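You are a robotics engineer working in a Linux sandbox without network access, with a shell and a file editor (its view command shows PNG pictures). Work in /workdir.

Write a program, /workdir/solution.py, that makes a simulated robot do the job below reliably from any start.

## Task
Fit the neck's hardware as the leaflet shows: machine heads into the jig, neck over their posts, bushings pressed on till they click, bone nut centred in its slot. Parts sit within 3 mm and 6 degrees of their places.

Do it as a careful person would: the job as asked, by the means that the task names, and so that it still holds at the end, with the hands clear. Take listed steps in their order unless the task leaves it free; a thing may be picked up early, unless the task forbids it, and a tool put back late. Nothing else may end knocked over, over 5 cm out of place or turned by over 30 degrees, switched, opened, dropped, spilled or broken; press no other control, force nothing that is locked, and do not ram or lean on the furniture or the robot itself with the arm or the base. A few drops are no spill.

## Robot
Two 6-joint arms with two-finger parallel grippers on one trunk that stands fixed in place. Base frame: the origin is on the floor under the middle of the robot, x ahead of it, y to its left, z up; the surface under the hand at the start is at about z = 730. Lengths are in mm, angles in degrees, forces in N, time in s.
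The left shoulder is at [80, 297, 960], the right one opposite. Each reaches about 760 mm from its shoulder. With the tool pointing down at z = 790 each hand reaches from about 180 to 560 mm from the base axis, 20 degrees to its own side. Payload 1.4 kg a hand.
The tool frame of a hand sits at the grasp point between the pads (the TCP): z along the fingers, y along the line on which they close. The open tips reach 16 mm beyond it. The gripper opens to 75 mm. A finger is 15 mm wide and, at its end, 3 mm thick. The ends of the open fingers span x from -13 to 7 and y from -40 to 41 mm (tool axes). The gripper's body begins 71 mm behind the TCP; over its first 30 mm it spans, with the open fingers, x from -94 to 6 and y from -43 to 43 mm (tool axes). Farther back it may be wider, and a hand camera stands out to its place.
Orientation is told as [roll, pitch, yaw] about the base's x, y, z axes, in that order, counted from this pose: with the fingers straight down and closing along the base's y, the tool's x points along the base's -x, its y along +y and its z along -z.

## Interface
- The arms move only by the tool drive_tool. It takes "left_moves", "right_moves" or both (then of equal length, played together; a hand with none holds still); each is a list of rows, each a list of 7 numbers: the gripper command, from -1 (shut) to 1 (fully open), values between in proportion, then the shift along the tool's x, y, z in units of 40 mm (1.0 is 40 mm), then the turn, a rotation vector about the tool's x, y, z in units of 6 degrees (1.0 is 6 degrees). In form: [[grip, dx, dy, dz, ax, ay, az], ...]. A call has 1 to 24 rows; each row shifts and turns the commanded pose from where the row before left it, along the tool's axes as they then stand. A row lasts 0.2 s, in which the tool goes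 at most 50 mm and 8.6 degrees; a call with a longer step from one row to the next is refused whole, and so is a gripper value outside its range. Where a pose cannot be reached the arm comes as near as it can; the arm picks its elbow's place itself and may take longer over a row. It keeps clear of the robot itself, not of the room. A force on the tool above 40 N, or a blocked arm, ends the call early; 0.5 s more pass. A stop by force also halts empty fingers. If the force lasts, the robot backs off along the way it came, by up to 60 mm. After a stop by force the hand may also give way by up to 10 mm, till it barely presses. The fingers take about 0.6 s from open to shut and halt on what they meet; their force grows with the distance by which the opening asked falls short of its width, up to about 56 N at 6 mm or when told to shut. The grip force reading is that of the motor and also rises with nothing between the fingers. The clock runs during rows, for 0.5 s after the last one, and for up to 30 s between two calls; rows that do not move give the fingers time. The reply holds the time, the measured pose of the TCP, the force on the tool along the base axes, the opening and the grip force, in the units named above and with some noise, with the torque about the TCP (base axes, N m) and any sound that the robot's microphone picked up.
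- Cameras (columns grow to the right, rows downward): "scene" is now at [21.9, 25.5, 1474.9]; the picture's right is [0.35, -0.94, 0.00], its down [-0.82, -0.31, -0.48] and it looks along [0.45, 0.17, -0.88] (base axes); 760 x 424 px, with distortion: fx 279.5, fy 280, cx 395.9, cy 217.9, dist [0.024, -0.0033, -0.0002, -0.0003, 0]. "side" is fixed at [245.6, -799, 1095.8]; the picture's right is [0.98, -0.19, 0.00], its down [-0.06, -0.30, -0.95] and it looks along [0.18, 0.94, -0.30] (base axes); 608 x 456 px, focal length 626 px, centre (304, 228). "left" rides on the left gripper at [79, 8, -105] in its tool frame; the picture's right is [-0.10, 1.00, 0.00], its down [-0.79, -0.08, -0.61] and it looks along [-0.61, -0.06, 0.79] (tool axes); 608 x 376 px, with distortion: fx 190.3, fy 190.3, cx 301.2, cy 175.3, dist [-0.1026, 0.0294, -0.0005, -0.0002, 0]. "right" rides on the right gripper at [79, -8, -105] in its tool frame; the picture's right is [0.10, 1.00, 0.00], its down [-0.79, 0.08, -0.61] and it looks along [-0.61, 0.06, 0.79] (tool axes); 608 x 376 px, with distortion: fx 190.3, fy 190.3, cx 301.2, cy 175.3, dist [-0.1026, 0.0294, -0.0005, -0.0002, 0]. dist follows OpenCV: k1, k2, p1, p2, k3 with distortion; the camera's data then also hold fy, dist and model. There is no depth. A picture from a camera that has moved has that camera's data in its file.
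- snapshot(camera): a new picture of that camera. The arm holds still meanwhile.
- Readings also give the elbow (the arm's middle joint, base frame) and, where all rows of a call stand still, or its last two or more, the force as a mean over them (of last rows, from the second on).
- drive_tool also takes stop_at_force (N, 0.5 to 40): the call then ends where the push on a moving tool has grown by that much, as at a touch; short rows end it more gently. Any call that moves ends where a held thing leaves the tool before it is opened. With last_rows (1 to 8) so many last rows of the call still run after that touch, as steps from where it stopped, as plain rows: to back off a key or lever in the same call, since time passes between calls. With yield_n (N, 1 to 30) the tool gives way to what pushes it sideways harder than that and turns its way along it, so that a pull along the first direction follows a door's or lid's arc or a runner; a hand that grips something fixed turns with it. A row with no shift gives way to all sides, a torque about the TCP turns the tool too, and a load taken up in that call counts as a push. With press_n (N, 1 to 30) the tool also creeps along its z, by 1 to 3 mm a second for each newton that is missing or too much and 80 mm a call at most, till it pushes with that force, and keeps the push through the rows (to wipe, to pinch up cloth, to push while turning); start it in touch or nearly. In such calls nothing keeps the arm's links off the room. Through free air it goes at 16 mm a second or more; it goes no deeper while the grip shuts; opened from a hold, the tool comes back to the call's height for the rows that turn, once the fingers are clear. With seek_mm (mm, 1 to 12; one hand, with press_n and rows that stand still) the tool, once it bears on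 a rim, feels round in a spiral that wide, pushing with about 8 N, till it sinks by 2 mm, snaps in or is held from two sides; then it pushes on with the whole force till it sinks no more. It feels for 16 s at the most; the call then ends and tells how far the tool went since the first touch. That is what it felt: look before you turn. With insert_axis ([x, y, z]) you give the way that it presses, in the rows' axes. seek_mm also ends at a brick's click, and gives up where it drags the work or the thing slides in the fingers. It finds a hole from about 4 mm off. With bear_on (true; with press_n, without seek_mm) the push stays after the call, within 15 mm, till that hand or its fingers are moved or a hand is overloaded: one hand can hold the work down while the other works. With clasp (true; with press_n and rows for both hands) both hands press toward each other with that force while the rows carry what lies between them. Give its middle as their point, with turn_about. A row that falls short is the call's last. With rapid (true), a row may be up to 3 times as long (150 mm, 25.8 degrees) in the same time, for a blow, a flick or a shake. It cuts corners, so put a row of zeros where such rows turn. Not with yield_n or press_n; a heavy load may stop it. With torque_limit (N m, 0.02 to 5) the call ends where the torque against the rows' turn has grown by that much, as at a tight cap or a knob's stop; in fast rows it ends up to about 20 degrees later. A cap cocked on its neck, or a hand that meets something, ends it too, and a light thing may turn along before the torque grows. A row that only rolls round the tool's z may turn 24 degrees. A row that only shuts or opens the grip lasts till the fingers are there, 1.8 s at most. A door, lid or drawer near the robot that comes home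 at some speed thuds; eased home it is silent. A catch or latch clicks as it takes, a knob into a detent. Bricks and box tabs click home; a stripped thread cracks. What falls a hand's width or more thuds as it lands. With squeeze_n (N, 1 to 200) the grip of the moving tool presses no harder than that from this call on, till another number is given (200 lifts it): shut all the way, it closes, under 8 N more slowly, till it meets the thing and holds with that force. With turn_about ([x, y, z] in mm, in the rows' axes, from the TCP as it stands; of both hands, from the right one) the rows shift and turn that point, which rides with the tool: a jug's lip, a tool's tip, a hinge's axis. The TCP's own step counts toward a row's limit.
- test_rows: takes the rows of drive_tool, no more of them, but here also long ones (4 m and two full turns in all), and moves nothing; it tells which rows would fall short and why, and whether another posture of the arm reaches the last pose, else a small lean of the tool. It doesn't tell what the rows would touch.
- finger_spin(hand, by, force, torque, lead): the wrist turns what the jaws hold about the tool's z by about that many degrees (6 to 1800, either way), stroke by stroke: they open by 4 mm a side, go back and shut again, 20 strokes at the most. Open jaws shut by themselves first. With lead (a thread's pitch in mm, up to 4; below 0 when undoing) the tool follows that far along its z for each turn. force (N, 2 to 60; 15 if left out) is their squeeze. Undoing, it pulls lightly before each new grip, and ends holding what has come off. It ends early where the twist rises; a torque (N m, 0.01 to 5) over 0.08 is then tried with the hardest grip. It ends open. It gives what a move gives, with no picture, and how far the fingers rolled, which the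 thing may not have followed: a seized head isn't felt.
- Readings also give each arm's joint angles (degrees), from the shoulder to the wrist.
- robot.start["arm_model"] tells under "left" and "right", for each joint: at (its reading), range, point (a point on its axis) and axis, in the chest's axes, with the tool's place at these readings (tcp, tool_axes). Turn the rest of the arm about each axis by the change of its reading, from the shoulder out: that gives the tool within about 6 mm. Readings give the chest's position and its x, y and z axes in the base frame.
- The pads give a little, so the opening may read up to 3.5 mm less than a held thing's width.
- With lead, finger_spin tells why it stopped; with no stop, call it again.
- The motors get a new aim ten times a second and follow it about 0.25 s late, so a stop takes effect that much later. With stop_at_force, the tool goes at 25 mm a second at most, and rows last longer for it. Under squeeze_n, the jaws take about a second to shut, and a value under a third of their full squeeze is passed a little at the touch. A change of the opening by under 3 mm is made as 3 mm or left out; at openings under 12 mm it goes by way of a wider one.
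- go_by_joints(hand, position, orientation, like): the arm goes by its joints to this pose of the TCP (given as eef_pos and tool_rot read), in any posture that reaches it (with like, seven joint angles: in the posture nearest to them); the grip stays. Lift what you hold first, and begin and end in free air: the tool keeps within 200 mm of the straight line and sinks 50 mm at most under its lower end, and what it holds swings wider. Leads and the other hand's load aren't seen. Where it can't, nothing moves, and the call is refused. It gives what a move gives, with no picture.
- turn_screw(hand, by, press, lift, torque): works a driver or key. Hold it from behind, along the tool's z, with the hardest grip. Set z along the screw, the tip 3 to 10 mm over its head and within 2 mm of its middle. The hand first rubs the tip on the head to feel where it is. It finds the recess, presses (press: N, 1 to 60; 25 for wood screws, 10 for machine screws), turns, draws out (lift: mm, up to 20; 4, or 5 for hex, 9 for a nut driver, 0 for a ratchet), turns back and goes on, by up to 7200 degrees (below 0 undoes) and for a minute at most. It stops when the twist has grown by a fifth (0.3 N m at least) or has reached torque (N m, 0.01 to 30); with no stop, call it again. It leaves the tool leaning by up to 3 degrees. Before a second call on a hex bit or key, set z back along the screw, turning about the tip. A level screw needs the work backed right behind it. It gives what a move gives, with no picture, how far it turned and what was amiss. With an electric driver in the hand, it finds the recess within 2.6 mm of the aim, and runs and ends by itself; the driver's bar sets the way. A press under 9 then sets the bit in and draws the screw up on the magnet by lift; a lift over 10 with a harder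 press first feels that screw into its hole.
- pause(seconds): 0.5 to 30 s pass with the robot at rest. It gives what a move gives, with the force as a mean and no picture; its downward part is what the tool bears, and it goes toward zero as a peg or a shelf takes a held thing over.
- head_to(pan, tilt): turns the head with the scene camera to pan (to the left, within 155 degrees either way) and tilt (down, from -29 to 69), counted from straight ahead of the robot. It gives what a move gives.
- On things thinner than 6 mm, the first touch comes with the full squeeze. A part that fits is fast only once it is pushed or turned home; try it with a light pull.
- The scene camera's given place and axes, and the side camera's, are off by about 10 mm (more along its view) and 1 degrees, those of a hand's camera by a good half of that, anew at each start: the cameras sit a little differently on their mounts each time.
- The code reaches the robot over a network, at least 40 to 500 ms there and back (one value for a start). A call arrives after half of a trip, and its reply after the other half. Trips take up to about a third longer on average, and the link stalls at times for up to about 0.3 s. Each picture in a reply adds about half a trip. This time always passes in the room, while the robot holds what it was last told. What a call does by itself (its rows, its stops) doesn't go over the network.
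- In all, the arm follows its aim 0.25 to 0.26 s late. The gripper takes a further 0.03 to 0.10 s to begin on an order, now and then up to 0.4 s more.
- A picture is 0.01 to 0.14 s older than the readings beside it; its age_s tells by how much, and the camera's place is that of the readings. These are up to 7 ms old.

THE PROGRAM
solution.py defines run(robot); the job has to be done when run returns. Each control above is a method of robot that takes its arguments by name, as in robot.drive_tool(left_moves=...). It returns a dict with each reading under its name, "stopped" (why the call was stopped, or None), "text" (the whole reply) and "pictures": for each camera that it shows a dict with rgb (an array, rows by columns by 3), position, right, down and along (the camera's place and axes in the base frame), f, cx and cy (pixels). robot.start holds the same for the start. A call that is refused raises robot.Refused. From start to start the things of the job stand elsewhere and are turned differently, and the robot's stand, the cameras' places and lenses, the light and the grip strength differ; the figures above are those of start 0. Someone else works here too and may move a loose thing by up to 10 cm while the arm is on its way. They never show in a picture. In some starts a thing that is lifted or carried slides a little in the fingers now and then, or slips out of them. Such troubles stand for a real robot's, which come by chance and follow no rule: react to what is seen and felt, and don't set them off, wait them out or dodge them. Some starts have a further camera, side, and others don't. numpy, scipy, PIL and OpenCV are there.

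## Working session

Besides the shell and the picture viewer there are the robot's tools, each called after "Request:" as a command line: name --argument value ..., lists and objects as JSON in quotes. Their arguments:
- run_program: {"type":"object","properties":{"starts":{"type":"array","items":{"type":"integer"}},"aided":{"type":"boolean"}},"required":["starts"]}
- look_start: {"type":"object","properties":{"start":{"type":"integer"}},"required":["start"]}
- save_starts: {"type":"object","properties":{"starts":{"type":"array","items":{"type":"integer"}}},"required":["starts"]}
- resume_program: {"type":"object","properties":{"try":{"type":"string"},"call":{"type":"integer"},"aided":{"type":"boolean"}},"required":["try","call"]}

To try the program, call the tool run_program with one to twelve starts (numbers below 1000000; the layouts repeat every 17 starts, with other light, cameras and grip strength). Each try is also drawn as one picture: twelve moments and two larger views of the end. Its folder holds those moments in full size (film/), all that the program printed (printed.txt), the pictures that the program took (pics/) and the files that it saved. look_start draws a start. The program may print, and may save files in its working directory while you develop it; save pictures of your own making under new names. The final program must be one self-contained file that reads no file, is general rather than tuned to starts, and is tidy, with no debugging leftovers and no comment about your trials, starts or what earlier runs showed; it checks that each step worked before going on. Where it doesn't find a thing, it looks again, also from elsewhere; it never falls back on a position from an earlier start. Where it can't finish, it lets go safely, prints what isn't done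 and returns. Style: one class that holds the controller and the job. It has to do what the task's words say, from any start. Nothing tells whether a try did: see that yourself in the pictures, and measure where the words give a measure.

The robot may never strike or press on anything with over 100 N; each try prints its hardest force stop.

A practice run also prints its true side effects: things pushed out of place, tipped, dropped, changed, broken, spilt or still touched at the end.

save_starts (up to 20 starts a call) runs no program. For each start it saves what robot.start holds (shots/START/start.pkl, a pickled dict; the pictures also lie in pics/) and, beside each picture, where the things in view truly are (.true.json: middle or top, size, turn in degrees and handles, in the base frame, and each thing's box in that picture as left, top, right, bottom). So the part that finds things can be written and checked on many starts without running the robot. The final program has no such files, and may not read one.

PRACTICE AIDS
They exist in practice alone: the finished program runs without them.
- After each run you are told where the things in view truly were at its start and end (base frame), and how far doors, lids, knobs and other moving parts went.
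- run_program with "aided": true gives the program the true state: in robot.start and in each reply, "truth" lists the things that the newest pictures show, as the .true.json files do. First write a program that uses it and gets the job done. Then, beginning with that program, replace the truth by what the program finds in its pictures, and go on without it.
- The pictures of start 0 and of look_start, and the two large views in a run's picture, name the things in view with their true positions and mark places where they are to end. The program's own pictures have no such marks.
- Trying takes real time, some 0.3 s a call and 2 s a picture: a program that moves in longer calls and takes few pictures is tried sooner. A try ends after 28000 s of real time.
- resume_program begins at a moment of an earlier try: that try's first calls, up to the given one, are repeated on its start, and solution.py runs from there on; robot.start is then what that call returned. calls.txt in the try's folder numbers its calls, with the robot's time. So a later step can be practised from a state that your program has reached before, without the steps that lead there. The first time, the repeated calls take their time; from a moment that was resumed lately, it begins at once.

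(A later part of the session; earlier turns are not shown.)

```bash
cd /workdir && cat src/e_motion.py src/f_find.py
```

```text
    # ---- the arms: readings and kinematics

    def pose_read(self, hand):
        axes = Rotation.from_euler("xyz", self.reply[hand.name + "_tool_rot"], degrees=True).as_matrix()
        return pose(self.reply[hand.name + "_eef_pos"], axes @ attitude(0, 0))

    def joints_read(self, hand):
        """The joint readings, refined by the finer reading of the tool's place."""
        q = np.array(self.reply[hand.name + "_joint angles"])[JOINTS] * DEG
        place, jacobian = self.nominal_tool(hand, q)
        weigh = 0.035 * DEG / spread(0.1, 0.1)
        rows, error = jacobian * weigh[:, None], gap(self.pose_read(hand), place) * weigh
        return q + np.linalg.solve(rows.T @ rows + np.eye(6), rows.T @ error)

    def opening(self, hand):
        return self.reply[hand.name + "_gripper_width"]

    @staticmethod
    def nominal_tool(hand, q):
        """The tool's pose as the robot reads it at these joint angles, and its Jacobian."""
        place, ways, pivots = pose(q[..., :3] * 0), [], []
        for axis, pivot, angle in zip(hand.axes, hand.pivots, np.moveaxis(q - hand.zero, -1, 0)):
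            ways.append(place[..., :3, :3] @ axis)
            pivots.append(carry(place, pivot))
            axes = turn(angle[..., None] * axis)
            place = place @ pose(pivot - axes @ pivot, axes)
        place = place @ hand.home
        columns = np.concatenate([np.cross(ways, place[..., :3, 3] - pivots), ways], -1)
        return place, np.moveaxis(columns, 0, -1)

    def true_tool(self, hand, q):
        """The tool's pose with the arm's errors, its Jacobian, and the terms of the joints' errors."""
        levers = self.nominal_tool(hand, q)[1][..., 2, :] / 400
        terms = np.stack([np.ones_like(q), q - EASY_POSTURE, levers], -2)
        place, jacobian = self.nominal_tool(hand, q + (terms * hand.errors[12:].reshape(3, 6)).sum(-2))
        place = twist(hand.errors[6:12]) @ place
        place = pose(place[..., :3, 3] + hand.errors[:3], turn(hand.errors[3:6]) @ place[..., :3, :3])
        return place, jacobian, terms

    def solve(self, hand, goal, q=None):
        """Joint angles for poses, well inside their limits, and by how much they miss them."""
        if q is None:
            way = goal[..., :3, 3] - hand.pivots[0]
            q = np.zeros(goal.shape[:-2] + (6,)) + EASY_POSTURE
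            q[..., 0] = np.arctan2(way[..., 1], way[..., 0])
            q[..., 5] = wrap(q[..., 0] / DEG - yaw_of(goal) + 180) * DEG
        low, high = (hand.limits + np.array([5, -5]) * DEG).T
        low[2] = STRAIGHTEST_ELBOW
        weigh = spread(1, 200 / DEG)
        q = np.clip(q, low, high)
        for _ in range(8):
            place, jacobian, _ = self.true_tool(hand, q)
            error, rows = (gap(goal, place) * weigh)[..., None], jacobian * weigh[:, None]
            miss = np.linalg.norm(error[..., 0], axis=-1)
            if miss.max() < 0.02:
                break
            step, free = np.zeros(q.shape), np.ones(q.shape)
            for _ in range(2):
                part = rows * free[..., None, :]
                normal = part.swapaxes(-1, -2) @ part + np.eye(6) * (1 + 20 * miss[..., None, None])
                step += np.linalg.solve(normal, part.swapaxes(-1, -2) @ (error - rows @ step[..., None]))[..., 0]
                free = (q + step > low) & (q + step < high)
                step = np.clip(step, low - q, high - q)
            q = q + step / np.maximum(1, np.abs(step).max(-1, keepdims=True) / 0.7)
        return q, miss

    def point_jacobian(self, hand, point):
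        """How a point of the tool moves and turns with the joints."""
        place, jacobian, _ = self.true_tool(hand, hand.q)
        return adjoint(pose(-place[:3, :3] @ point)) @ jacobian

    def lead_terms(self, hand, q, way):
        """A joint's command has to lead it by these terms times the unknowns in hand.lead.

        They stand for each joint's offset, an offset of the aim, the load, and each joint's friction."""
        jacobian = self.nominal_tool(hand, q)[1]
        friction = FRICTION + FRICTION_BY_REACH * np.abs(jacobian[2])
        return np.c_[np.eye(6), np.linalg.inv(jacobian)[:, :3], jacobian[2] / STIFFNESS,
                     np.diag(way * friction)]

    def lead(self, hand, q, way=0.0):
        """The command that leaves the arm at q, after its joints have moved this way."""
        return q + self.lead_terms(hand, q, way) @ hand.lead

    # ---- the arms: moving

    def take(self, reply):
        """Takes in new readings. What is known of an arm's local errors fades as it moves."""
        self.reply = reply
        for hand in self.hands:
            before, hand.q = hand.q, self.joints_read(hand)
            travel = np.linalg.norm((hand.q - before) * [450, 450, 350, 240, 240, 100])
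            if travel < 0.5:
                continue
            keep, local = np.exp(-(travel + 3) / 100), slice(hand.slot.start, hand.slot.start + 6)
            hand.errors[:6] *= keep
            self.cover[local] *= keep
            self.cover[:, local] *= keep
            self.cover[local, local] += np.diag(WANDER ** 2 * (1 - keep ** 2))
            hand.lead_cover += np.diag(LEAD_DRIFT ** 2 * travel / 300)

    def rows_to(self, hand, goal, aim, longest=1.0):
        """Rows of drive_tool from one commanded pose to another."""
        whole = untwist(invert(aim) @ goal)
        count = 1 + int(max(np.linalg.norm(whole[:3]) / 48, np.linalg.norm(whole[3:]) / 8.3 / DEG) / longest)
        rows = []
        for left in range(count, 0, -1):
            step = untwist(invert(aim) @ goal) / left
            aim = aim @ twist(step)
            rows.append([hand.grip] + (step / spread(40, 6)).tolist())
        return rows

    def command(self, hand, path, rapid=False):
        """Plays joint commands, about one a row. Tells whether all of them ran."""
        rows = []
        for goal in self.nominal_tool(hand, np.clip(path, *hand.limits.T))[0]:
            rows += self.rows_to(hand, goal, hand.aim, 3 if rapid else 1)
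            hand.aim = goal
        for first in range(0, len(rows), 24):
            self.take(self.robot.drive_tool(rapid=rapid, **{hand.name + "_moves": rows[first:first + 24]}))
            self.heard += self.reply["text"]
            if self.reply["stopped"] or "out of reach" in self.reply["text"]:
                self.take_aim(hand)
                return False
        return True

    def take_aim(self, hand):
        """Sets the commanded pose to the present one, so that it is known again."""
        hand.aim = self.pose_read(hand)
        try:
            self.take(self.robot.go_by_joints(hand=hand.name, position=self.reply[hand.name + "_eef_pos"],
                                              orientation=self.reply[hand.name + "_tool_rot"]))
        except self.robot.Refused:
            hand.lead_cover[6:9, 6:9] += np.eye(3) * 3.0 ** 2

    def follow(self, hand, path, in_free_air=True):
        """Goes through joint postures and ends at rest. Learns from where the arm ends."""
        commands, way, run, last = [], np.zeros(6), np.zeros(6), hand.q
        for q in path:
            change = np.where(np.abs(q - last) > 0.12 * DEG, q - last, 0)
            run = np.where(change * way < 0, 0, run) + np.abs(change)
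            way, last = np.where(change != 0, np.sign(change), way), last + change
            commands.append(self.lead(hand, q, way))
        if not self.command(hand, commands + commands[-1:] * 3 + [self.lead(hand, path[-1])]):
            raise RuntimeError("the %s arm was stopped: %s" % (hand.name, self.reply["stopped"]))
        short, terms = path[-1] - hand.q, self.lead_terms(hand, path[-1], way)
        moved = (run > 0.8 * DEG) & (np.abs(short) < 2.5 * DEG) & in_free_air
        noise = (np.eye(6) * (0.14 * DEG) ** 2 + terms[:, 6:9] @ terms[:, 6:9].T * 0.7 ** 2)[moved][:, moved]
        link = hand.lead_cover @ terms[moved].T
        gain = link @ np.linalg.inv(terms[moved] @ link + noise)
        hand.lead += gain @ short[moved]
        hand.lead_cover -= gain @ link.T

    def line(self, hand, q, goal, step):
        """Joint postures along a straight way from a posture to a pose, slower at the ends."""
        start, end = self.true_tool(hand, q)[0], self.solve(hand, goal)[0]
        way = gap(self.true_tool(hand, end)[0], start)
        count = 2 + int(max(np.linalg.norm(way[:3]) / step, np.abs(end - q).max() / (0.25 * step * DEG)))
        share = (1 - np.cos(np.arange(1, count + 1) / count * np.pi))[:, None] / 2
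        guess = q + (end - q) * share
        axes = (turn(way[3:] * share) @ start[:3, :3] if np.abs(end - q)[5] < 60 * DEG
                else self.true_tool(hand, guess)[0][:, :3, :3])
        return list(self.solve(hand, pose(start[:3, 3] + way[:3] * share, axes), guess)[0][:-1]) + [end]

    def move(self, hand, *goals, step=25.0):
        path = [hand.q]
        for goal in goals:
            path += self.line(hand, path[-1], goal, step)
        self.follow(hand, path[1:])

    def rise(self, hand, height):
        self.move(hand, flat(z=height) @ self.place(hand), step=6.0)

    def travel(self, hand, goal):
        """Goes to a pose, high enough to pass over everything on the board."""
        stops = [self.place(hand), goal]
        if np.abs(gap(*stops)[[0, 1, 5]] / [30, 30, 0.3]).max() < 1:
            return self.move(hand, goal, step=15.0)
        lacks = [self.place(self.board)[2, 3] + TRAVEL_HEIGHT - stop[2, 3] for stop in stops]
        return self.move(hand, *[flat(z=lack) @ stop for lack, stop in zip(lacks, stops) if lack > 3], goal)

    def park(self, hand):
        goal = pose(hand.pivots[0] * [0, 1.4, 1] + [330, 0, 10], attitude(hand.pivots[0][1] / 15, 0))
        if np.linalg.norm(gap(goal, self.place(hand))[:3]) > 40:
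            self.travel(hand, goal)

    def over(self, hand, goal, height):
        """The pose from which the shoulder alone lowers the hand by this much to a goal."""
        q = self.solve(hand, goal)[0]
        q[1] += height / self.true_tool(hand, q)[1][2, 1]
        return self.true_tool(hand, q)[0]

    def steer(self, hand, goal, point):
        """Turns of the shoulder and the wrist that give a point of the tool its place and yaw in a goal."""
        now, used, change = self.place(hand), [1, 3, 4, 5], np.zeros(6)
        jacobian = self.point_jacobian(hand, point)[[0, 1, 2, 5]]
        error = gap(goal @ pose(point), now @ pose(point))[[0, 1, 2, 5]]
        for _ in range(3):
            change[used] += np.linalg.solve(jacobian[:, used], error)
            error = gap(goal @ pose(point), self.true_tool(hand, hand.q + change)[0] @ pose(point))[[0, 1, 2, 5]]
        return change

    def trim(self, hand, goal, point, tolerance):
        """Nudges the wrist till the shoulder's arc leads a point of the tool to its goal.

        Tells how far off it was at first, in mm."""
        offs = []
        for _ in range(8):
            change = self.steer(hand, goal, point) * [0, 0, 0, 1, 1, 1]
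            effect = np.linalg.norm(self.point_jacobian(hand, point)[:2], axis=0)
            off = np.abs(change) * np.maximum(effect, 30)
            offs.append(np.linalg.norm(off))
            if off.max() < tolerance:
                break
            way, before = np.sign(change) * (off > 0.7 * tolerance), hand.q
            side = (way > 0).astype(int), np.arange(6)
            kick = way * (hand.kick[side] + np.minimum(np.abs(change), 2 * DEG) / KICK_YIELD)
            if not self.command(hand, self.lead(hand, hand.q) + np.outer([1, 0, 0], kick)):
                raise RuntimeError("the %s wrist was stopped" % hand.name)
            short = way * (np.clip(change, -2 * DEG, 2 * DEG) - (hand.q - before))
            share = 0.6 / (1 + np.abs(change) / (0.5 * DEG))
            hand.kick[side] = np.clip(hand.kick[side] + share * short / KICK_YIELD, 0.5 * DEG, 2.5 * DEG)
        return offs[0]

    def lower(self, hand, goal, point, beyond=0.0, in_free_air=True):
        """Lowers a point of the tool to its height in a goal by the shoulder, then straight on down."""
        change = self.steer(hand, goal, point) * [0, 1, 0, 0, 0, 0]
        count = 2 + int(abs(change[1]) / (0.4 * DEG))
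        path = [hand.q + change * share for share in np.arange(1, count + 1) / count]
        if beyond:
            path += self.line(hand, path[-1], flat(z=-beyond) @ self.true_tool(hand, path[-1])[0], 4.0)
        self.follow(hand, path, in_free_air)

    def set_fingers(self, hand, opening):
        hand.grip = float(np.clip(opening / 37.5 - 1, -1, 1))
        self.take(self.robot.drive_tool(**{hand.name + "_moves": [[hand.grip] + [0.0] * 6] * 3}))

    # ---- finding things

    def overview(self):
        """Finds the board, the neck and the jig with the head's camera."""
        for hand in self.hands:
            self.park(hand)
        for direction in (None, (15, 58), (-15, 58), (0, 45), (40, 50), (-40, 50)):
            if direction:
                self.take(self.robot.head_to(pan=direction[0], tilt=direction[1]))
            view = self.view(self.head_camera)
            self.suppose(self.head_camera, None, camera_pose(view.lens), spread((10, 10, 15), 1.0))
            if self.find_big_things(view):
                return
        raise RuntimeError("the board, the jig or the neck is not to be seen")

    def find_big_things(self, view):
        if not self.board.found:
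            level = flat(450, 0, TABLE_HEIGHT + BOARD_THICKNESS)
            felt = felt_in(view, invert(self.place(view.camera)) @ level)
            if felt is None:
                return False
            self.suppose(self.board, None, level @ felt, spread((30, 30, 8), (0.05, 0.05, 3)))
            self.board.found = True
        self.track(view, self.board)
        for thing, height, top in ((self.neck, 14, 19), (self.jig, 0, 12)):
            if thing.found:
                continue
            frame = self.between(view.camera, self.board)[0] @ flat(z=height + top)
            yaws = np.add.outer((0, 180), np.arange(-30, 31, 1.5)).ravel()
            places = [place for _, _, place in
                      sightings(view, frame, (340, 500), 4.0, yaws, RED, [stamp(thing.form, flat(), 4.0, 12)])
                      if thing is self.neck or not self.neck.found or self.neck.parent is not self.board
                      or abs((invert(self.neck.local) @ place @ flat(y=250))[0, 3]) > 50]
            if not places:
                return False
            self.suppose(thing, self.board, flat(z=height) @ places[0], spread((0, 0, 0.3), 0.03))
            self.doubt(thing, LYING * [5, 8, 0, 0, 0, 1], flat(y=250))
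            thing.found = True
            thing.found = self.track(view, self.board, thing)[1]
        return self.neck.found and self.jig.found

    def look_down_at(self, point, hands=None, distance=120.0):
        """Brings a camera over a point of the board, as nearly straight over it as the arms allow."""
        hands = hands or self.hands
        poses = holding(carry(self.place(self.board), point), (0, 0, distance), LEVEL_GRIPS)
        costs = np.array([self.effort(hand, poses) for hand in hands]) + ((TILTS + 5) / 20) ** 2
        for index in cheapest(costs):
            hand, goal = hands[index[0]], poses[index[1:]]
            if self.in_reach(hand, goal):
                self.make_way(hand)
                hand.grip = 1.0
                self.travel(hand, goal)
                return self.look(hand)
        return None

    def search(self, parts, near=None):
        """Looks over the board from one place after another till these parts are all found."""
        stations = [(-30, y, 0) for y in (-320, -190, -60, 70)]
        stations += [(x, y, 0) for x in (-110, 70) for y in (-390, -260, -130, 0, 130, 260)]
        if near is not None:
            stations = [(*near[:2], 0)] + sorted(stations, key=lambda at: np.linalg.norm(at - near))
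        for station in stations:
            sought = [part for part in parts if not part.found]
            view = self.look_down_at(station) if sought else None
            if view is not None and view.settled:
                for sort in (HEAD, BUSHING, NUT):
                    self.find_parts(view, [part for part in sought if part.kind is sort], station, near is None)
        for part in parts:
            if not part.found:
                raise RuntimeError("a %s is not to be found" % part.name)

    def find_parts(self, view, parts, station, as_laid_out):
        """Finds as many of these parts of one kind as show in a picture round a point of the board."""
        if not parts:
            return
        sort, tried = parts[0].kind, []
        level = flat(*station[:2], sort.level + STAND_HEIGHT * (as_laid_out and sort is not HEAD))
        stamps = [stamp(form, flat(), 1.5, 6) for form in sort.forms]
        eye = self.between(self.board, view.camera)[0]
        yaws = np.arange(0, sort.yaw_range, 7.5) - 90 * (sort is NUT)
        for _, _, seen in sightings(view, invert(eye) @ level, (150, 150), 1.5, yaws, sort.tint, stamps):
            seen = level @ seen
            middle = carry(seen, sort.forms[0].points.mean(0))
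            taken = [carry(self.between(self.board, thing)[0], thing.form.points.mean(0))
                     for thing in self.things if thing.name == sort.name]
            if not parts or len(tried) > 14:
                break
            if (any(np.linalg.norm((middle - at)[:2]) < 18 for at in taken)
                    or sum(np.linalg.norm(middle - at) < 15 for at in tried) > 1):
                continue
            tried.append(middle)
            if self.choose(view, parts[0], self.guesses(parts[0], seen, eye[:3, 3], as_laid_out)):
                parts = parts[1:]

    def ground_under(self, points, ignored):
        """The height of what lies under points of the board's frame."""
        scene = [(thing.form, self.between(self.board, thing)[0]) for thing in self.things if thing is not ignored]
        return heights(scene, points)[0]

    def guesses(self, part, seen, eye, as_laid_out):
        """The ways in which a part may lie whose top shows at a pose: (shape, pose, sigma)."""
        sort, ray = part.kind, seen[:3, 3] - eye
        upright = seen @ flat(z=-sort.level)
        if as_laid_out and sort is not HEAD:
            return [(sort.forms[0], upright, spread((2.5, 2.5, 1.5), (0.5, 0.5, 4 * (sort is NUT))))]
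        ground = self.ground_under(carry(upright, sort.forms[0].corners), part)
        leans, sigma = [np.zeros(3)], spread((2.5, 2.5, 0.2), (0.2, 0.2, 5 * (sort is not BUSHING)))
        if np.ptp(ground) > 2:
            offsets = carry(upright, sort.forms[0].corners) - carry(upright, sort.forms[0].corners).mean(0)
            axis = np.cross((ground - ground.mean()) @ offsets, UP)
            leans, sigma = np.outer((0, 10, 20), axis / np.linalg.norm(axis) * DEG), spread((3, 3, 2), 5)
        found = []
        for form in sort.forms:
            for lean in leans:
                place = pose(upright[:3, 3], turn(lean) @ upright[:3, :3])
                corners = carry(place, form.corners)
                rise = (self.ground_under(corners, part) - corners[:, 2]).max()
                found.append((form, pose(ray * rise / ray[2]) @ place, sigma))
        return found

    def choose(self, view, part, guesses, need=0.55):
        """Takes the guess that fits a picture best as a part's place, if it fits well enough."""
        def tried(form, place, sigma):
            part.form = form
            self.suppose(part, self.board, place, np.zeros(6))
            self.doubt(part, sigma, pose(form.points.mean(0)))
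            return self.match(view, [part])
        results = [tried(*guess) for guess in guesses]
        best = int(np.argmax([result.share[0] * (result.length[0] > 20) for result in results]))
        part.found = results[best].share[0] > need and results[best].length[0] > 20
        if part.found:
            self.learn(*tried(*guesses[best]).lesson)
        return part.found
```

```bash
cd /workdir && cat src/g_plan.py src/h_job.py
```

```text
    # ---- planning

    def effort(self, hand, poses):
        """How hard each pose is for an arm; infinite out of its reach."""
        cost = np.full(poses.shape[:-2], np.inf)
        near = np.linalg.norm((poses[..., :3, 3] - hand.pivots[0])[..., :2], axis=-1) < 680
        if near.any():
            q, miss = self.solve(hand, poses[near])
            q = q / DEG
            cost[near] = np.where(miss < 0.5, (np.maximum(60 - q[:, 2], 0) / 18) ** 2 + ((q[:, 4] - 90) / 40) ** 2
                                  + (q[:, 5] / 75) ** 2 + ((q[:, 1] - 30) / 50) ** 2, np.inf)
        return cost

    def in_reach(self, hand, *goals):
        """Asks the robot whether a hand can go to these poses, each of them from above."""
        aim, rows = hand.aim, []
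        for stop in (flat(z=height) @ goal for goal in goals for height in (60, 0, 60)):
            stop = self.nominal_tool(hand, self.solve(hand, stop)[0])[0]
            rows.append([hand.grip] + (untwist(invert(aim) @ stop) / spread(40, 6)).tolist())
            aim = stop
        try:
            return "robot's body" not in self.robot.test_rows(**{hand.name + "_moves": rows})["text"]
        except self.robot.Refused:
            return True

    def clashes(self, part, poses):
        """For each tool pose at a part, whether the open hand would meet another thing."""
        gripper, hit = gripper_shape(part.kind.opening, with_camera=True), np.zeros(len(poses), bool)
        for thing in self.things:
            seen = invert(poses) @ self.place(thing)
            if thing is part or not len(poses):
                continue
            points = thing.form.points[np.linalg.norm(carry(seen[0], thing.form.points), axis=1) < 170]
            if len(points) and thing is not self.board:
                hit |= (distance(gripper, carry(seen, points[::1 + len(points) // 250])) < 2.5).any(-1)
            if len(points) or thing is self.board:
                hit |= (distance(thing.form, carry(invert(seen), gripper.corners)) < 0.5).any(-1)
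        return hit

    def obstacles(self, ignored):
        """What stands on the board, as shapes and poses in its frame."""
        return self.stands + [(thing.form, self.between(self.board, thing)[0]) for thing in self.things
                              if thing is not ignored]

    def free_spots(self, part, keep_clear):
        """Places on the felt to put a part down at, each with the yaws at which it fits there."""
        cell, half = 3.0, np.array(BOARD_HALF) + 45
        x, y = (np.arange(-size, size, cell) for size in half)
        bare = np.abs(heights(self.obstacles(part) + keep_clear, grid_of(x, y))[0]) < 1
        room = cv2.distanceTransform(bare.astype("u1"), cv2.DIST_L2, 5) * cell
        footprints = carry(flat(yaw=YAWS), part.form.corners)[..., :2]
        for row in np.arange(-330, 331, 45.0):
            spots = grid_of(np.arange(-150, 151, 10.0), np.array([row]))[0]
            cells = ((spots[:, None, None, :2] + footprints + half) / cell + 0.5).astype(int)
            fits = room[cells[..., 1], cells[..., 0]].min(-1) > 14
            best = np.argmax(fits.sum(1) - np.abs(carry(self.place(self.board), spots)[:, 0] - 380) / 15)
            if fits[best].any():
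                yield flat(*spots[best]), fits[best]

    def plan(self, part, base, seat, keep_clear=None):
        """The next carry of a part on its way to a seat on a base: hand, grip, and base and pose to end at.

        With shapes to keep clear it only goes to a free place on the felt."""
        sort, hands = part.kind, self.hands[:1] if part is self.neck else self.hands

        def efforts(frame):
            """By the part's turn at this pose, hand, grip's yaw and grip's tilt."""
            plain = np.array([self.effort(hand, frame @ sort.grips) for hand in hands])
            return np.array([np.roll(plain, -k, 1) for k in range(len(YAWS))])

        start = efforts(self.place(part))[0] / 2 + sort.awkward / 3
        able = np.isfinite(start).any(0)
        able[able] = ~self.clashes(part, self.place(part) @ sort.grips[able])
        start[:, ~able] = np.inf
        final = efforts(self.place(base) @ seat) + sort.awkward
        final[~sort.turns] = np.inf
        targets, costs = [(base, seat)], [start + final + (np.inf if keep_clear else 0)]
        if costs[0].min() > RELAY_COST + 1 and part is not self.neck:
            for spot, fits in self.free_spots(part, keep_clear or []):
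                there = efforts(self.place(self.board) @ spot) / 2 + sort.awkward / 3
                onward = np.where(fits, np.minimum((there + final.min(0)).min((1, 2, 3)), 50), np.inf)
                targets.append((self.board, spot))
                costs.append(start + there + onward[:, None, None, None] + RELAY_COST)
        for target, k, h, *g in cheapest(np.array(costs)):
            frame, local = targets[target][0], targets[target][1] @ flat(yaw=YAWS[k])
            grip = sort.grips[tuple(g)]
            end = self.place(frame) @ local @ grip
            if not (target and self.clashes(part, end[None])[0]) and self.in_reach(hands[h], self.place(part) @ grip, end):
                return hands[h], grip, frame, local
        raise RuntimeError("no way to carry a %s" % part.name)

    # ---- carrying parts

    def other(self, hand):
        return self.hands[hand is self.hands[0]]

    def make_way(self, hand):
        if self.other(hand) is not self.watcher:
            self.park(self.other(hand))

    def see(self, hand, part, play=4.0):
        """Looks for a part with a hand's camera, and with the other's if that one watches."""
        view = self.look(hand)
        if self.watcher:
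            view = self.look(self.watcher)
        return view.settled if part is self.neck else self.track(view, part, play=play)[0]

    def expect(self, hand, part):
        if not self.see(hand, part):
            part.found = False
            raise RuntimeError("a %s is not where it was" % part.name)

    def check_hold(self, hand, part):
        if not part.kind.width[0] < self.opening(hand) < part.kind.width[1]:
            raise RuntimeError("a %s is not in the fingers as it should be" % part.name)

    def watch_held(self, hand, part, shift):
        self.check_hold(hand, part)
        self.loosen(part, shift)
        if not self.see(hand, part):
            raise RuntimeError("a %s does not show in the fingers" % part.name)

    def pick(self, hand, part, grip):
        sort, form = part.kind, part.form
        self.make_way(hand)
        hand.grip = sort.opening / 37.5 - 1
        self.travel(hand, flat(z=55) @ self.place(part) @ grip)
        self.expect(hand, part)
        for _ in range(4):
            self.move(hand, self.over(hand, self.place(part) @ grip, 18), step=12.0)
            self.expect(hand, part)
            goal = self.place(part) @ grip
            if part.form is not form or self.solve(hand, goal)[1] > 1:
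                raise RuntimeError("a %s has to be taken in another way" % part.name)
            self.trim(hand, goal, sort.pad, 0.7)
            self.lower(hand, goal, sort.pad)
            if gap(goal, self.place(hand))[2] < -sort.depth:
                self.lower(hand, goal, sort.pad)
            if abs(gap(goal, self.place(hand))[2]) < sort.depth:
                break
        self.attach(part, hand)
        part.seat = None
        self.set_fingers(hand, 0)
        self.check_hold(hand, part)
        self.loosen(part, 0.6)
        hand.lead[LOAD] += sort.weight
        hand.lead_cover[LOAD, LOAD] += (0.1 * sort.weight) ** 2
        self.rise(hand, 20)
        self.watch_held(hand, part, 0.2)

    def put(self, hand, part, base, seat):
        """Lowers a held part into a seat, trying a little aside where it does not go in, and lets go."""
        sort = part.kind
        entry = sort.entry if base is not self.board else 0.0

        def goal(height, aside=(0, 0)):
            return self.place(base) @ flat(*aside, height) @ seat @ invert(part.local)

        self.travel(hand, goal(entry + 25))
        self.watch_held(hand, part, 0.3)
        for aside in ASIDES * sort.aim:
            if self.solve(hand, goal(entry))[1] > 1:
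                raise RuntimeError("a %s has turned too far in the fingers" % part.name)
            self.move(hand, self.over(hand, goal(entry, aside), 7), step=6.0)
            for _ in range(sort.looks):
                self.watch_held(hand, part, 0.1)
                if self.trim(hand, goal(entry, aside), part.local[:3, 3], sort.aim) < 1.2:
                    break
            self.lower(hand, goal(entry - 3, aside), part.local[:3, 3], entry + 2, False)
            self.loosen(self.jig, 0.3)
            if (invert(seat) @ self.between(base, part)[0])[2, 3] < (sort.home if entry else 3):
                return self.release(hand, part, base)
            self.rise(hand, 15)
            self.loosen(part, 0.5)
        raise RuntimeError("a %s does not go into its place" % part.name)

    def release(self, hand, part, base):
        self.attach(part, base)
        self.set_fingers(hand, part.kind.opening)
        hand.lead[LOAD] -= part.kind.weight
        self.rise(hand, 25)

    def carry_on(self, part, base, seat, keep_clear=None):
        """One carry of a part toward a seat. Tells whether the part sits there now."""
        hand, grip, frame, local = self.plan(part, base, seat, keep_clear)
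        self.pick(hand, part, grip)
        if part is self.neck:
            self.watcher = self.other(hand)
            self.look_down_at(self.between(self.board, self.jig)[0] @ [-20, -40, 40, 1] @ np.eye(4, 3), [self.watcher], 150.0)
        self.put(hand, part, frame, local)
        if frame is self.board:
            self.suppose(part, frame, flat(*part.local[:2, 3], 0, yaw_of(part.local)), spread((1.5, 1.5, 0.2), (0.2, 0.2, 3)))
            return False
        if part.kind is not BUSHING:
            self.doubt(part, spread(0.7, 0.2 if part is self.neck else 1.5))
            self.expect(hand, part)
            off = untwist(invert(local) @ part.local)
            if (np.abs(off) > spread(2.5, 1.0 if part is self.neck else 5.0)).any():
                return False
        part.seat = local
        self.suppose(part, frame, local, SEATED[part.name])
        return True

    def recover(self):
        """Lets go of whatever is held, and lifts the hands."""
        self.watcher = None
        for part in self.things:
            hand = part.parent
            if hand is not None and hand.errors is not None:
                held = self.opening(hand) > 2
                self.release(hand, part, self.board)
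                part.found = False

    def fit(self, name, choose, base, seat):
        """Brings a part to a seat, by way of the felt if need be and with new tries after mishaps."""
        for _ in range(8):
            try:
                for part in self.heads + self.bushings + [self.nut]:
                    if not part.found:
                        self.search([part], self.between(self.board, part)[0][:3, 3])
                if self.carry_on(choose(), base, seat):
                    self.watcher = None
                    return
            except RuntimeError as trouble:
                self.trouble = trouble
                self.recover()
        raise RuntimeError("%s is not in place (%s)" % (name, self.trouble))

    # ---- the job

    def survey(self):
        for hand in self.hands:
            self.calibrate_camera(hand, self.view(hand.camera, self.robot.start["pictures"][hand.name]))
            self.take_aim(hand)
        self.overview()
        self.search(self.heads + self.bushings + [self.nut])
        self.stands = [(part.form, part.local) for part in self.bushings + [self.nut]]
        blocks = shape([prism(box(-36, 36, *ends), 0, 10, "cork") for ends in ((-80, 90), (480, 560))])
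        self.stands.append((blocks, self.neck.local))

    def fit_heads(self):
        for form, seat in HEAD_SEATS:
            def choose():
                loose = [head for head in self.heads if head.seat is None]
                return min(loose, key=lambda head: (head.form is not form, abs(wrap(yaw_of(head.local) - yaw_of(seat)))))
            if not any(head.seat is not None and np.allclose(head.seat, seat) for head in self.heads):
                self.fit("a machine head", choose, self.jig, seat)

    def fit_bushings(self):
        for head in sorted(self.heads, key=lambda head: -head.local[0, 3]):
            def choose():
                loose = [bushing for bushing in self.bushings if bushing.seat is None]
                return min(loose, key=lambda bushing: np.linalg.norm(self.between(head, bushing)[0][:3, 3]))
            if not any(bushing.parent is head and bushing.seat is not None for bushing in self.bushings):
                self.fit("a bushing", choose, head, BUSHING_SEAT)

    def work(self):
        if not self.stands:
            self.survey()
        self.fit_heads()
        if self.neck.seat is None:
            self.fit("the neck", lambda: self.neck, self.jig, NECK_SEAT)
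        self.fit_bushings()
        if self.nut.seat is None:
            self.fit("the nut", lambda: self.nut, self.neck, NUT_SEAT)
        for hand in self.hands:
            self.park(hand)
```

```bash
cd /workdir && cat dev/dbg.py dev/y1.py mk.py
```

```text
import pickle,time,os,traceback
np.set_printoptions(suppress=True,linewidth=220,precision=2)
LOG=open('log.txt','w')
def P(*a): print(*a,file=LOG,flush=True)
def six(v): return np.r_[v[:3],v[3:]/DEG].round(2)
def desc(t): return f"[{t[0,3]:.1f} {t[1,3]:.1f} {t[2,3]:.1f} y{yaw_of(t):.1f} l{lean_of(t):.1f}]"
def tdesc(t): return f"[{t[0,3]:.1f} {t[1,3]:.1f} {t[2,3]:.1f} y{wrap(yaw_of(t)+180):.0f} t{np.arcsin(t[2,0]*-1)/DEG:.0f}]"
CONST={k:globals()[k] for k in('HEAD','BUSHING','NUT','NECK','TREBLE','BASS')}
CONST.update(BF=BUSHING.forms[0],NF=NUT.forms[0],KF=NECK.forms[0],JF=jig_shape(),OF=board_shape())
class Pk(pickle.Pickler):
    def persistent_id(s,o):
        if isinstance(o,SimpleNamespace):
            for k,v in CONST.items():
                if v is o: return k
class Up(pickle.Unpickler):
    def persistent_load(s,k): return CONST[k]
def save(o,f): Pk(open(f,'wb')).dump(o)
def load(f): return Up(open(f,'rb')).load()
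def nm(n): return n.name[:4].replace('mach','treb' if n.form is TREBLE else 'bass')+str(n.number)
class Counted:
    def __init__(s,robot,job): s._r,s._j=robot,job;s.start=robot.start;s.Refused=robot.Refused
    def __getattr__(s,k):
        def f(**a):
            s._j.calls+=1;t=time.time();r=getattr(s._r,k)(**a);s._j.spent[k]=s._j.spent.get(k,0)+np.array([1,time.time()-t])
            if r.get('truth') and k=='snapshot': s._j.truth=r['truth']
            return r
        return f
class Dev(Job):
    def __init__(s,robot):
        s.n=0;s.truth=robot.start.get('truth');s.calls=0;s.spent={};s.setup(robot);super().__init__(s.robot);s.jig.form=CONST['JF'];s.board.form=CONST['OF']
    def setup(s,robot): s.t0=time.process_time();os.makedirs('im',exist_ok=True);s.cur=None;s.robot=Counted(robot,s)
    def snap(s): return dict({k:v for k,v in vars(s).items() if k not in('robot','cur','t0','trouble')},heard='',reply=dict(s.reply,pictures=None,truth=None))
    def flush(s):
        if s.cur is not None: cv2.imwrite(f'im/{s.cur.n:03d}.jpg',s.cur.draw[...,::-1],[1,88])
    def view(s,camera,lens=None):
        s.flush();v=super().view(camera,lens);v.n=s.n;s.n+=1;v.draw=cv2.resize(v.lens['rgb'],None,fx=2,fy=2,interpolation=cv2.INTER_CUBIC);s.cur=v
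        P(f'VIEW {v.n} {camera.name} t={s.reply["time_s"]} call={s.calls} cpu={time.process_time()-s.t0:.0f}',tdesc(s.place(camera.parent)))
        save(dict(lens=v.lens,cam=camera.number,state=s.snap()),f'im/{v.n:03d}.pkl')
        return v
    def match(s,view,nodes,*a,**k):
        r=super().match(view,nodes,*a,**k)
        if r.lesson is not None:
            s.last=r.pixels,r.hits
            P('    match',*[nm(n) for n in nodes],r.share.round(2),r.length.round(0),'surp %.1f'%r.surprise,six(r.lesson[2][:6]))
        else: P('    match',*[nm(n) for n in nodes],'unseen')
        s.lessons=getattr(view,'lessons',[])+[r];view.lessons=s.lessons
        return r
    def learn(s,*a):
        for r in getattr(s.cur,'lessons',[]):
            if r.lesson is not None and r.lesson[0] is a[0]:
                for u,h in zip(r.pixels,r.hits): cv2.circle(s.cur.draw,(int((u[0]*2+.5)*8),int((u[1]*2+.5)*8)),7,(255,0,0) if h>.5 else (0,0,255),-1,cv2.LINE_AA,3)
        s.lessons=None;super().learn(*a)
    def snap(s): return dict({k:v for k,v in vars(s).items() if k not in('robot','cur','t0','trouble','lessons','last')},heard='',reply=dict(s.reply,pictures=None,truth=None))
    def take(s,reply):
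        super().take(reply)
        x=[l for l in reply['text'].split('\n') if l and not l.startswith(('left_','right_','time_s','chest','head pan','left joints','right joints','stops so far'))]
        if x or reply['stopped']: P('   !!',reply['stopped'],x)
    def versus(s,p):
        if not s.truth: return ''
        key={'machine head':'machine','bushing':'bushing','nut':'nut','neck':'neck','jig':'jig'}[p.name]
        mid={'machine':[16,2 if p.form is TREBLE else -2,18.5],'bushing':[0,0,5],'nut':[0,0,5],'neck':[0,240.2,12.5],'jig':[0,249.2,19]}[key]
        c=carry(s.place(p),mid);b=[t for t in s.truth if 'board' in t['name']]
        if b: c=carry(flat(*b[0]['centre'][:2],739)@invert(s.place(s.board)),c)
        T=sorted([t for t in s.truth if key in t['name']],key=lambda t:np.linalg.norm(t['centre']-c))
        return f"err {(c-T[0]['centre']).round(1)} true {T[0]['name'][:4]} {T[0]['centre']} y{T[0]['yaw']} l{T[0]['tilt']}" if T else 'not shown'
    def track(s,view,*things,**k):
        r=super().track(view,*things,**k)
        if len(things)==1 and things[0] is not s.board: P('     ',nm(things[0]),r[0],desc(s.between(s.board,things[0])[0]),s.versus(things[0]))
        elif s.neck.parent in s.hands or s.watcher: P('      neck',desc(s.between(s.jig,s.neck)[0]),s.versus(s.neck))
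        return r
    def choose(s,view,part,*a,**k):
        r=super().choose(view,part,*a,**k);P('   choose',nm(part),r,desc(part.local),s.versus(part) if r else '');return r
    def follow(s,hand,path,*a,**k):
        super().follow(hand,path,*a,**k);P('    moved',len(path),'short',((path[-1]-hand.q)/DEG).round(2),gap(s.true_tool(hand,path[-1])[0],s.place(hand))[:3].round(1),'F',s.reply[hand.name+'_contact_force'])
    def trim(s,hand,goal,point,tol):
        c=s.calls;r=super().trim(hand,goal,point,tol);ch=s.steer(hand,goal,point)*[0,0,0,1,1,1]
        P(f'    trim {r:.1f} ->',(s.point_jacobian(hand,point)[:2]@ch).round(2),'yaw %.2f'%(ch[5]/DEG),s.calls-c,'kicks',(hand.kick[:,3:]/DEG).ravel().round(1));return r
    def plan(s,part,base,seat,*a,**k):
        t=time.process_time();r=super().plan(part,base,seat,*a,**k)
        P('PLAN',nm(part),desc(s.place(part)),r[0].name,'from',tdesc(s.place(part)@r[1]),'to',nm(r[2]),tdesc(s.place(r[2])@r[3]@r[1]),'cpu %.1f'%(time.process_time()-t));return r
    def mark(s,tag):
        P(f'MARK {tag} call={s.calls} t={s.reply["time_s"]}');save(dict(state=s.snap()),f'im/c{s.calls}.pkl')
    def carry_on(s,part,base,seat,*a,**k):
        s.mark('carry')
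        try: r=super().carry_on(part,base,seat,*a,**k)
        except RuntimeError as e: P('TROUBLE',e);raise
        P('CARRIED',nm(part),r);return r
    def release(s,hand,part,base):
        P('   release',nm(part),'on',nm(base),desc(s.between(base,part)[0]),'w',s.opening(hand));super().release(hand,part,base)
    def set_fingers(s,hand,o):
        super().set_fingers(hand,o);P('    fingers',o,'->',s.opening(hand))
    def attach(s,node,parent):
        super().attach(node,parent)
        if parent.errors is not None: P('   in hand',nm(node),carry(node.local,carry(node.kind.grips[0,0],node.kind.pad))-node.kind.pad)
def run(robot):
    if 'RESUME' in globals():
        j=Dev.__new__(Dev);vars(j).update(load('/workdir/runs/'+RESUME)['state']);j.setup(robot);j.spent={}
    else: j=Dev(robot)
    try: script(j)
    except Exception: P(traceback.format_exc());print(traceback.format_exc()[-600:])
    j.flush();j.mark('end');P('cpu',time.process_time()-j.t0,j.spent)
def script(j):
    j.survey()
    for p in j.things[1:]: P('FOUND',nm(p),desc(p.local),j.versus(p))
import sys,glob
s=''.join(open(f).read() for f in sorted(glob.glob('src/*.py')))
if len(sys.argv)>1: s+='\n\n'+open('dev/dbg.py').read()+'\n'+open(sys.argv[1]).read()
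open('solution.py','w').write(s)
open('core.py','w').write(''.join(open(f).read() for f in sorted(glob.glob('src/*.py'))))
```

```bash
cd /workdir; ls runs | tail -30; cat dev/x4.py dev/x5.py | head -220
```

```text
002_start1
003_start0
004_start0
004_start5
005_start0
006_start0
006_start1
006_start2
006_start4
006_start9
007_start0
007_start5
008_start0
009_start0
009_start5
010_start0
010_start5
011_start0
012_start0
013_start0
014_start0
015_start0
016_start8
017_start0
017_start11
017_start3
017_start8
018_start0
018_start16
018_start8
RESUME='013_start0/im/035.pkl'
def script(j):
    L,R=j.hands;j.n=0
    def look(h,*more):
        v=j.view(h.camera);r=j.match(v,[j.board,j.jig,j.neck])
        if r.lesson is not None: j.learn(*r.lesson)
        for t in more:
            j.locate(v,t,.4)
            c=carry(j.place(t),[0,0,5]);T=sorted(tru(j,t.name),key=lambda q:np.linalg.norm(np.array(q[0])-c))[:1]
            P('     est',c,desc(j.place(t)),'true',T)
        return v
    def press(h,point,forces):
        for f in forces:
            place,J,_=j.true_tool(h,h.q);w=np.r_[0,0,-f,np.cross(place[:3,:3]@point,[0,0,-f])]
            d=J.T@w/STIFFNESS;c=h.q+h.lag.mean(0)+d
            j.command(h,[c]*3);j.state(h,f'press {f} {d/DEG}')
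        j.command(h,[h.q+h.lag.mean(0)+d*k for k in(.6,.3,0,0)])
    j.move(L,pose((330,420,930),attitude(20,0)))
    h=R
    for b,(x,y),tilt in zip([j.bushings[3],j.bushings[0]],[(-21,-37),(21,0)],[20,28]):
        def grasp(up):
            A=attitude(40,tilt);return pose(carry(j.place(b),[0,0,8.5+up])-A[:,2]*12,A)
        j.set_fingers(h,28)
        j.move(h,grasp(70));look(h,b);j.move(h,grasp(15),10);look(h,b);j.move(h,grasp(0),4);look(h,b);P('   err',six(gap(grasp(0),j.place(h))))
        j.attach(b,h);j.set_fingers(h,0);j.state(h,'shut');j.doubt(b,spread(.7,2));look(h,b)
        j.move(h,flat(0,0,60)@j.place(h),6);j.doubt(b,spread(.3,1));look(h,b)
        yaw=yaw_of(j.place(b))-20
        def goal(up): return j.place(j.neck)@flat(x,y,7+up,yaw)@invert(b.local)
        def err(): P('   off',six(untwist(invert(j.place(j.neck)@flat(x,y,7))@j.place(b)@flat(0,0,0,-yaw))))
        j.move(h,goal(55));look(h,b);err()
        for up in (28,23,23,12,6,0):
            j.move(h,goal(up),4);j.state(h,up);j.doubt(b,spread(.1,.5));look(h,b);err()
        j.follow(h,[h.q]);j.attach(b,j.neck);j.set_fingers(h,28);j.doubt(b,spread((.5,.5,2),1));look(h,b);err()
        j.move(h,flat(0,0,25)@j.place(h),6);j.set_fingers(h,9);look(h,b);err()
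        corner=np.array([5.85,0,16]);A=j.place(h)[:3,:3]
        def over(up): return pose(carry(j.place(b),[0,0,10+up])-A@corner,A)
        for up in (10,10,0):
            j.move(h,over(up),4);j.state(h,up);look(h,b);P('   err',six(gap(over(0),j.place(h))))
        press(h,corner,[5,10,15,20,25,30]);j.doubt(b,spread((.5,.5,3),1));look(h,b);err()
        j.move(h,flat(0,0,60)@j.place(h),6);look(h,b);err()
def script(j):
    from_truth(j);L,R=j.hands
    for hand in j.hands: j.calibrate_camera(hand,j.view(hand.camera,j.robot.start['pictures'][hand.name]))
    def look(h,*more):
        v=j.view(h.camera);r=j.match(v,[j.board,j.jig,j.neck])
        if r.lesson is not None: j.learn(*r.lesson)
        P('    neck',desc(j.place(j.neck)),'jig',desc(j.place(j.jig)),tru(j,'neck'),tru(j,'jig'))
        return v
    def press(h,point,forces,lean=0):
        for f in forces:
            place,J,_=j.true_tool(h,h.q);r=place[:3,3]-h.pivots[0];r[2]=0;F=f*(r/np.linalg.norm(r)*np.tan(lean*DEG)-UP)
            d=J.T@np.r_[F,np.cross(place[:3,:3]@point,F)]/STIFFNESS;c=h.q+h.lag.mean(0)+d
            ok=j.command(h,[c]*3);j.state(h,f'press {f} {d/DEG} {six(gap(h.aim,j.pose_read(h)))}')
            if not ok: return
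        j.command(h,[h.q+h.lag.mean(0)+d*k for k in(.6,.3,0,0)])
    P(j.robot.test_rows(left_moves=[[1,0,0,1,0,0,0],[1,-12,0,0,0,0,0]]))
    P(j.robot.test_rows(left_moves=[[1,0,0,1,0,0,0]]))
    P(j.robot.test_rows(left_moves=[[1,6,-4,2,0,0,0]]))
    N=j.place(j.neck)
    j.move(R,pose(carry(N,[20,-20,130]),attitude(30,0)));look(R)
    for t in (20,12):
        A=turn((0,-t*DEG,0))@attitude(-90,0)
        def g(up): return pose(carry(j.place(j.neck),[0,248,16])-A[:,2]*(2+up),A)
        j.move(L,g(110));look(L);j.move(L,g(35),15);look(L);j.move(L,g(0),5);look(L);P('   err',six(gap(g(0),j.place(L))))
        j.attach(j.neck,L);j.set_fingers(L,0);j.state(L,'shut');j.doubt(j.neck,spread(1,(.3,5,.5)));look(L);look(R)
        j.move(L,flat(0,0,25)@j.place(L),5);j.state(L,'lift');j.doubt(j.neck,spread(1,(2,5,.5)));look(L);look(R)
        j.move(L,flat(30,0,25)@j.place(L),20);j.move(L,flat(-30,0,-25)@j.place(L),20);j.state(L,'lift');j.doubt(j.neck,spread(1,(2,5,.5)));look(L);look(R)
        j.move(L,N@flat(0,0,-2)@invert(j.neck.local),5);j.state(L,'down');j.attach(j.neck,j.board);j.set_fingers(L,75);j.doubt(j.neck,spread(1,(1,5,.5)));look(L);j.move(L,g(60),10);look(R)
    j.move(R,pose((330,-420,930),attitude(-20,0)))
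    h=L;h.lag=np.array([-FRICTION,FRICTION]);corner=np.array([5.85,0,16]);A=attitude(0,35)
    def g(up): return pose(carry(j.place(j.jig),[-25,37,16+up])-A@corner,A)
    j.set_fingers(h,37);j.move(h,g(90));look(h);j.move(h,g(40),8);look(h);P(h.q/DEG)
    q0=h.q;rec=[];rs=np.random.RandomState(0)
    for i in range(60):
        a=np.sign(q0-h.q+rs.randn(6)*.3*DEG)*rs.uniform(.9,2.0,6)*FRICTION*([1,1,0,0,0,0],[1,0,1,0,0,0],[1,1,1,1,1,1])[i%3];c=h.q+h.lag.mean(0);q=h.q
        j.command(h,[c+a,c,c]);rec.append((a,h.q-q,i%3))
    pickle.dump((rec,h.lag),open('rec.pkl','wb'))
    j.move(h,g(12),5);look(h);j.move(h,g(0),3);look(h);P('   err',six(gap(g(0),j.place(h))))
    j.set_fingers(h,0);j.state(h,'shut');J0=j.place(j.jig);H0=j.place(h)
    for d in (20,40,60):
        j.move(h,flat(-d,0,-4)@H0,4);j.state(h,d);j.doubt(j.jig,LYING*[12,4,0,0,0,3]);look(h)
    j.follow(h,[h.q]);j.set_fingers(h,37);j.move(h,flat(0,0,40)@j.place(h),8);j.set_fingers(h,9);look(h)
    h.lag=np.array([-FRICTION,FRICTION]);A=attitude(-25,36)
    def g(up): return pose(carry(j.place(j.jig),[20,64,12+up])-A@corner,A)
    for lean in (0,15,25):
        j.move(h,g(20),8);j.move(h,g(-3),4);P(h.q/DEG);press(h,corner,[5,10,14,17,20,22,24,27],lean);j.doubt(j.jig,LYING*[3,3,0,0,0,1]);look(h)
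    j.move(h,g(60),8)
```

```bash
cd /workdir && ls start0/pics shots/5 shots/5/pics; cat shots/5/pics/*scene*.true.json | head -c 3500
```

```text
shots/5:
pics
start.pkl

shots/5/pics:
000_left.json
000_left.png
000_left.true.json
000_right.json
000_right.png
000_right.true.json
000_scene.json
000_scene.png
000_scene.true.json
000_side.json
000_side.png
000_side.true.json

start0/pics:
000_left.json
000_left.png
000_right.json
000_right.png
000_scene.json
000_scene.png
000_side.json
000_side.png
{"time_s": 0.0, "things": [{"name": "maple guitar neck", "centre": [326.0, 97.0, 765.0], "size": [636.0, 74.0, 25.0], "yaw": -90.0, "tilt": 0, "foot_top_z": [753.0, 778.0], "box": [215, 239, 488, 273]}, {"name": "treble machine head", "centre": [420.0, 27.0, 757.0], "size": [24.0, 50.0, 37.0], "yaw": -86.0, "tilt": 0, "foot_top_z": [739.0, 776.0], "box": [381, 212, 392, 233]}, {"name": "treble machine head", "centre": [420.0, -24.0, 757.0], "size": [24.0, 50.0, 37.0], "yaw": -95.0, "tilt": 0, "foot_top_z": [739.0, 776.0], "box": [402, 213, 411, 234]}, {"name": "treble machine head", "centre": [420.0, -79.0, 757.0], "size": [24.0, 50.0, 37.0], "yaw": -88.0, "tilt": 0, "foot_top_z": [739.0, 776.0], "box": [422, 214, 433, 234]}, {"name": "bass machine head", "centre": [420.0, -130.0, 757.0], "size": [24.0, 50.0, 37.0], "yaw": -86.0, "tilt": 0, "foot_top_z": [739.0, 776.0], "box": [442, 217, 451, 235]}, {"name": "bass machine head", "centre": [420.0, -185.0, 757.0], "size": [24.0, 50.0, 37.0], "yaw": -95.0, "tilt": 0, "foot_top_z": [739.0, 776.0], "box": [464, 218, 473, 236]}, {"name": "bass machine head", "centre": [416.0, -267.0, 757.0], "size": [24.0, 50.0, 37.0], "yaw": 98.0, "tilt": 0, "foot_top_z": [739.0, 776.0], "box": [495, 216, 505, 238]}, {"name": "bone string nut", "centre":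 [423.0, 220.0, 752.0], "size": [5.0, 43.0, 10.0], "yaw": -90.0, "tilt": 0, "foot_top_z": [747.0, 757.0], "box": [308, 212, 313, 229]}, {"name": "brass bushing", "centre": [402.0, 162.0, 752.0], "size": [15.0, 15.0, 10.0], "yaw": 90.0, "tilt": 0, "foot_top_z": [747.0, 757.0], "box": [330, 225, 335, 231]}, {"name": "brass bushing", "centre": [402.0, 122.0, 752.0], "size": [15.0, 15.0, 10.0], "yaw": 90.0, "tilt": 0, "foot_top_z": [747.0, 757.0], "box": [345, 225, 352, 231]}, {"name": "brass bushing", "centre": [402.0, 82.0, 752.0], "size": [15.0, 15.0, 10.0], "yaw": 90.0, "tilt": 0, "foot_top_z": [747.0, 757.0], "box": [362, 226, 367, 232]}, {"name": "brass bushing", "centre": [444.0, 162.0, 752.0], "size": [15.0, 15.0, 10.0], "yaw": 90.0, "tilt": 0, "foot_top_z": [747.0, 757.0], "box": [331, 211, 337, 216]}, {"name": "brass bushing", "centre": [444.0, 122.0, 752.0], "size": [15.0, 15.0, 10.0], "yaw": 90.0, "tilt": 0, "foot_top_z": [747.0, 757.0], "box": [347, 211, 353, 217]}, {"name": "brass bushing", "centre": [444.0, 82.0, 752.0], "size": [15.0, 15.0, 10.0], "yaw": 90.0, "tilt": 0, "foot_top_z": [747.0, 757.0], "box": [362, 211, 368, 217]}, {"name": "green job board", "centre": [444.0, 100.0, 741.0], "size": [740.0, 330.0, 23.0], "yaw": -90.0, "tilt": 0, "foot_top_z": [730.0, 753.0], "box": [198, 164, 508, 282]}, {"name": "headstock jig", "centre": [540.0, 106.0, 758.0], "size": [647.0, 96.0, 38.0], "yaw": -90.0, "tilt": 0, "foot_top_z": [739.0, 777.0], "box": [237, 166, 463, 204]}]}
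```

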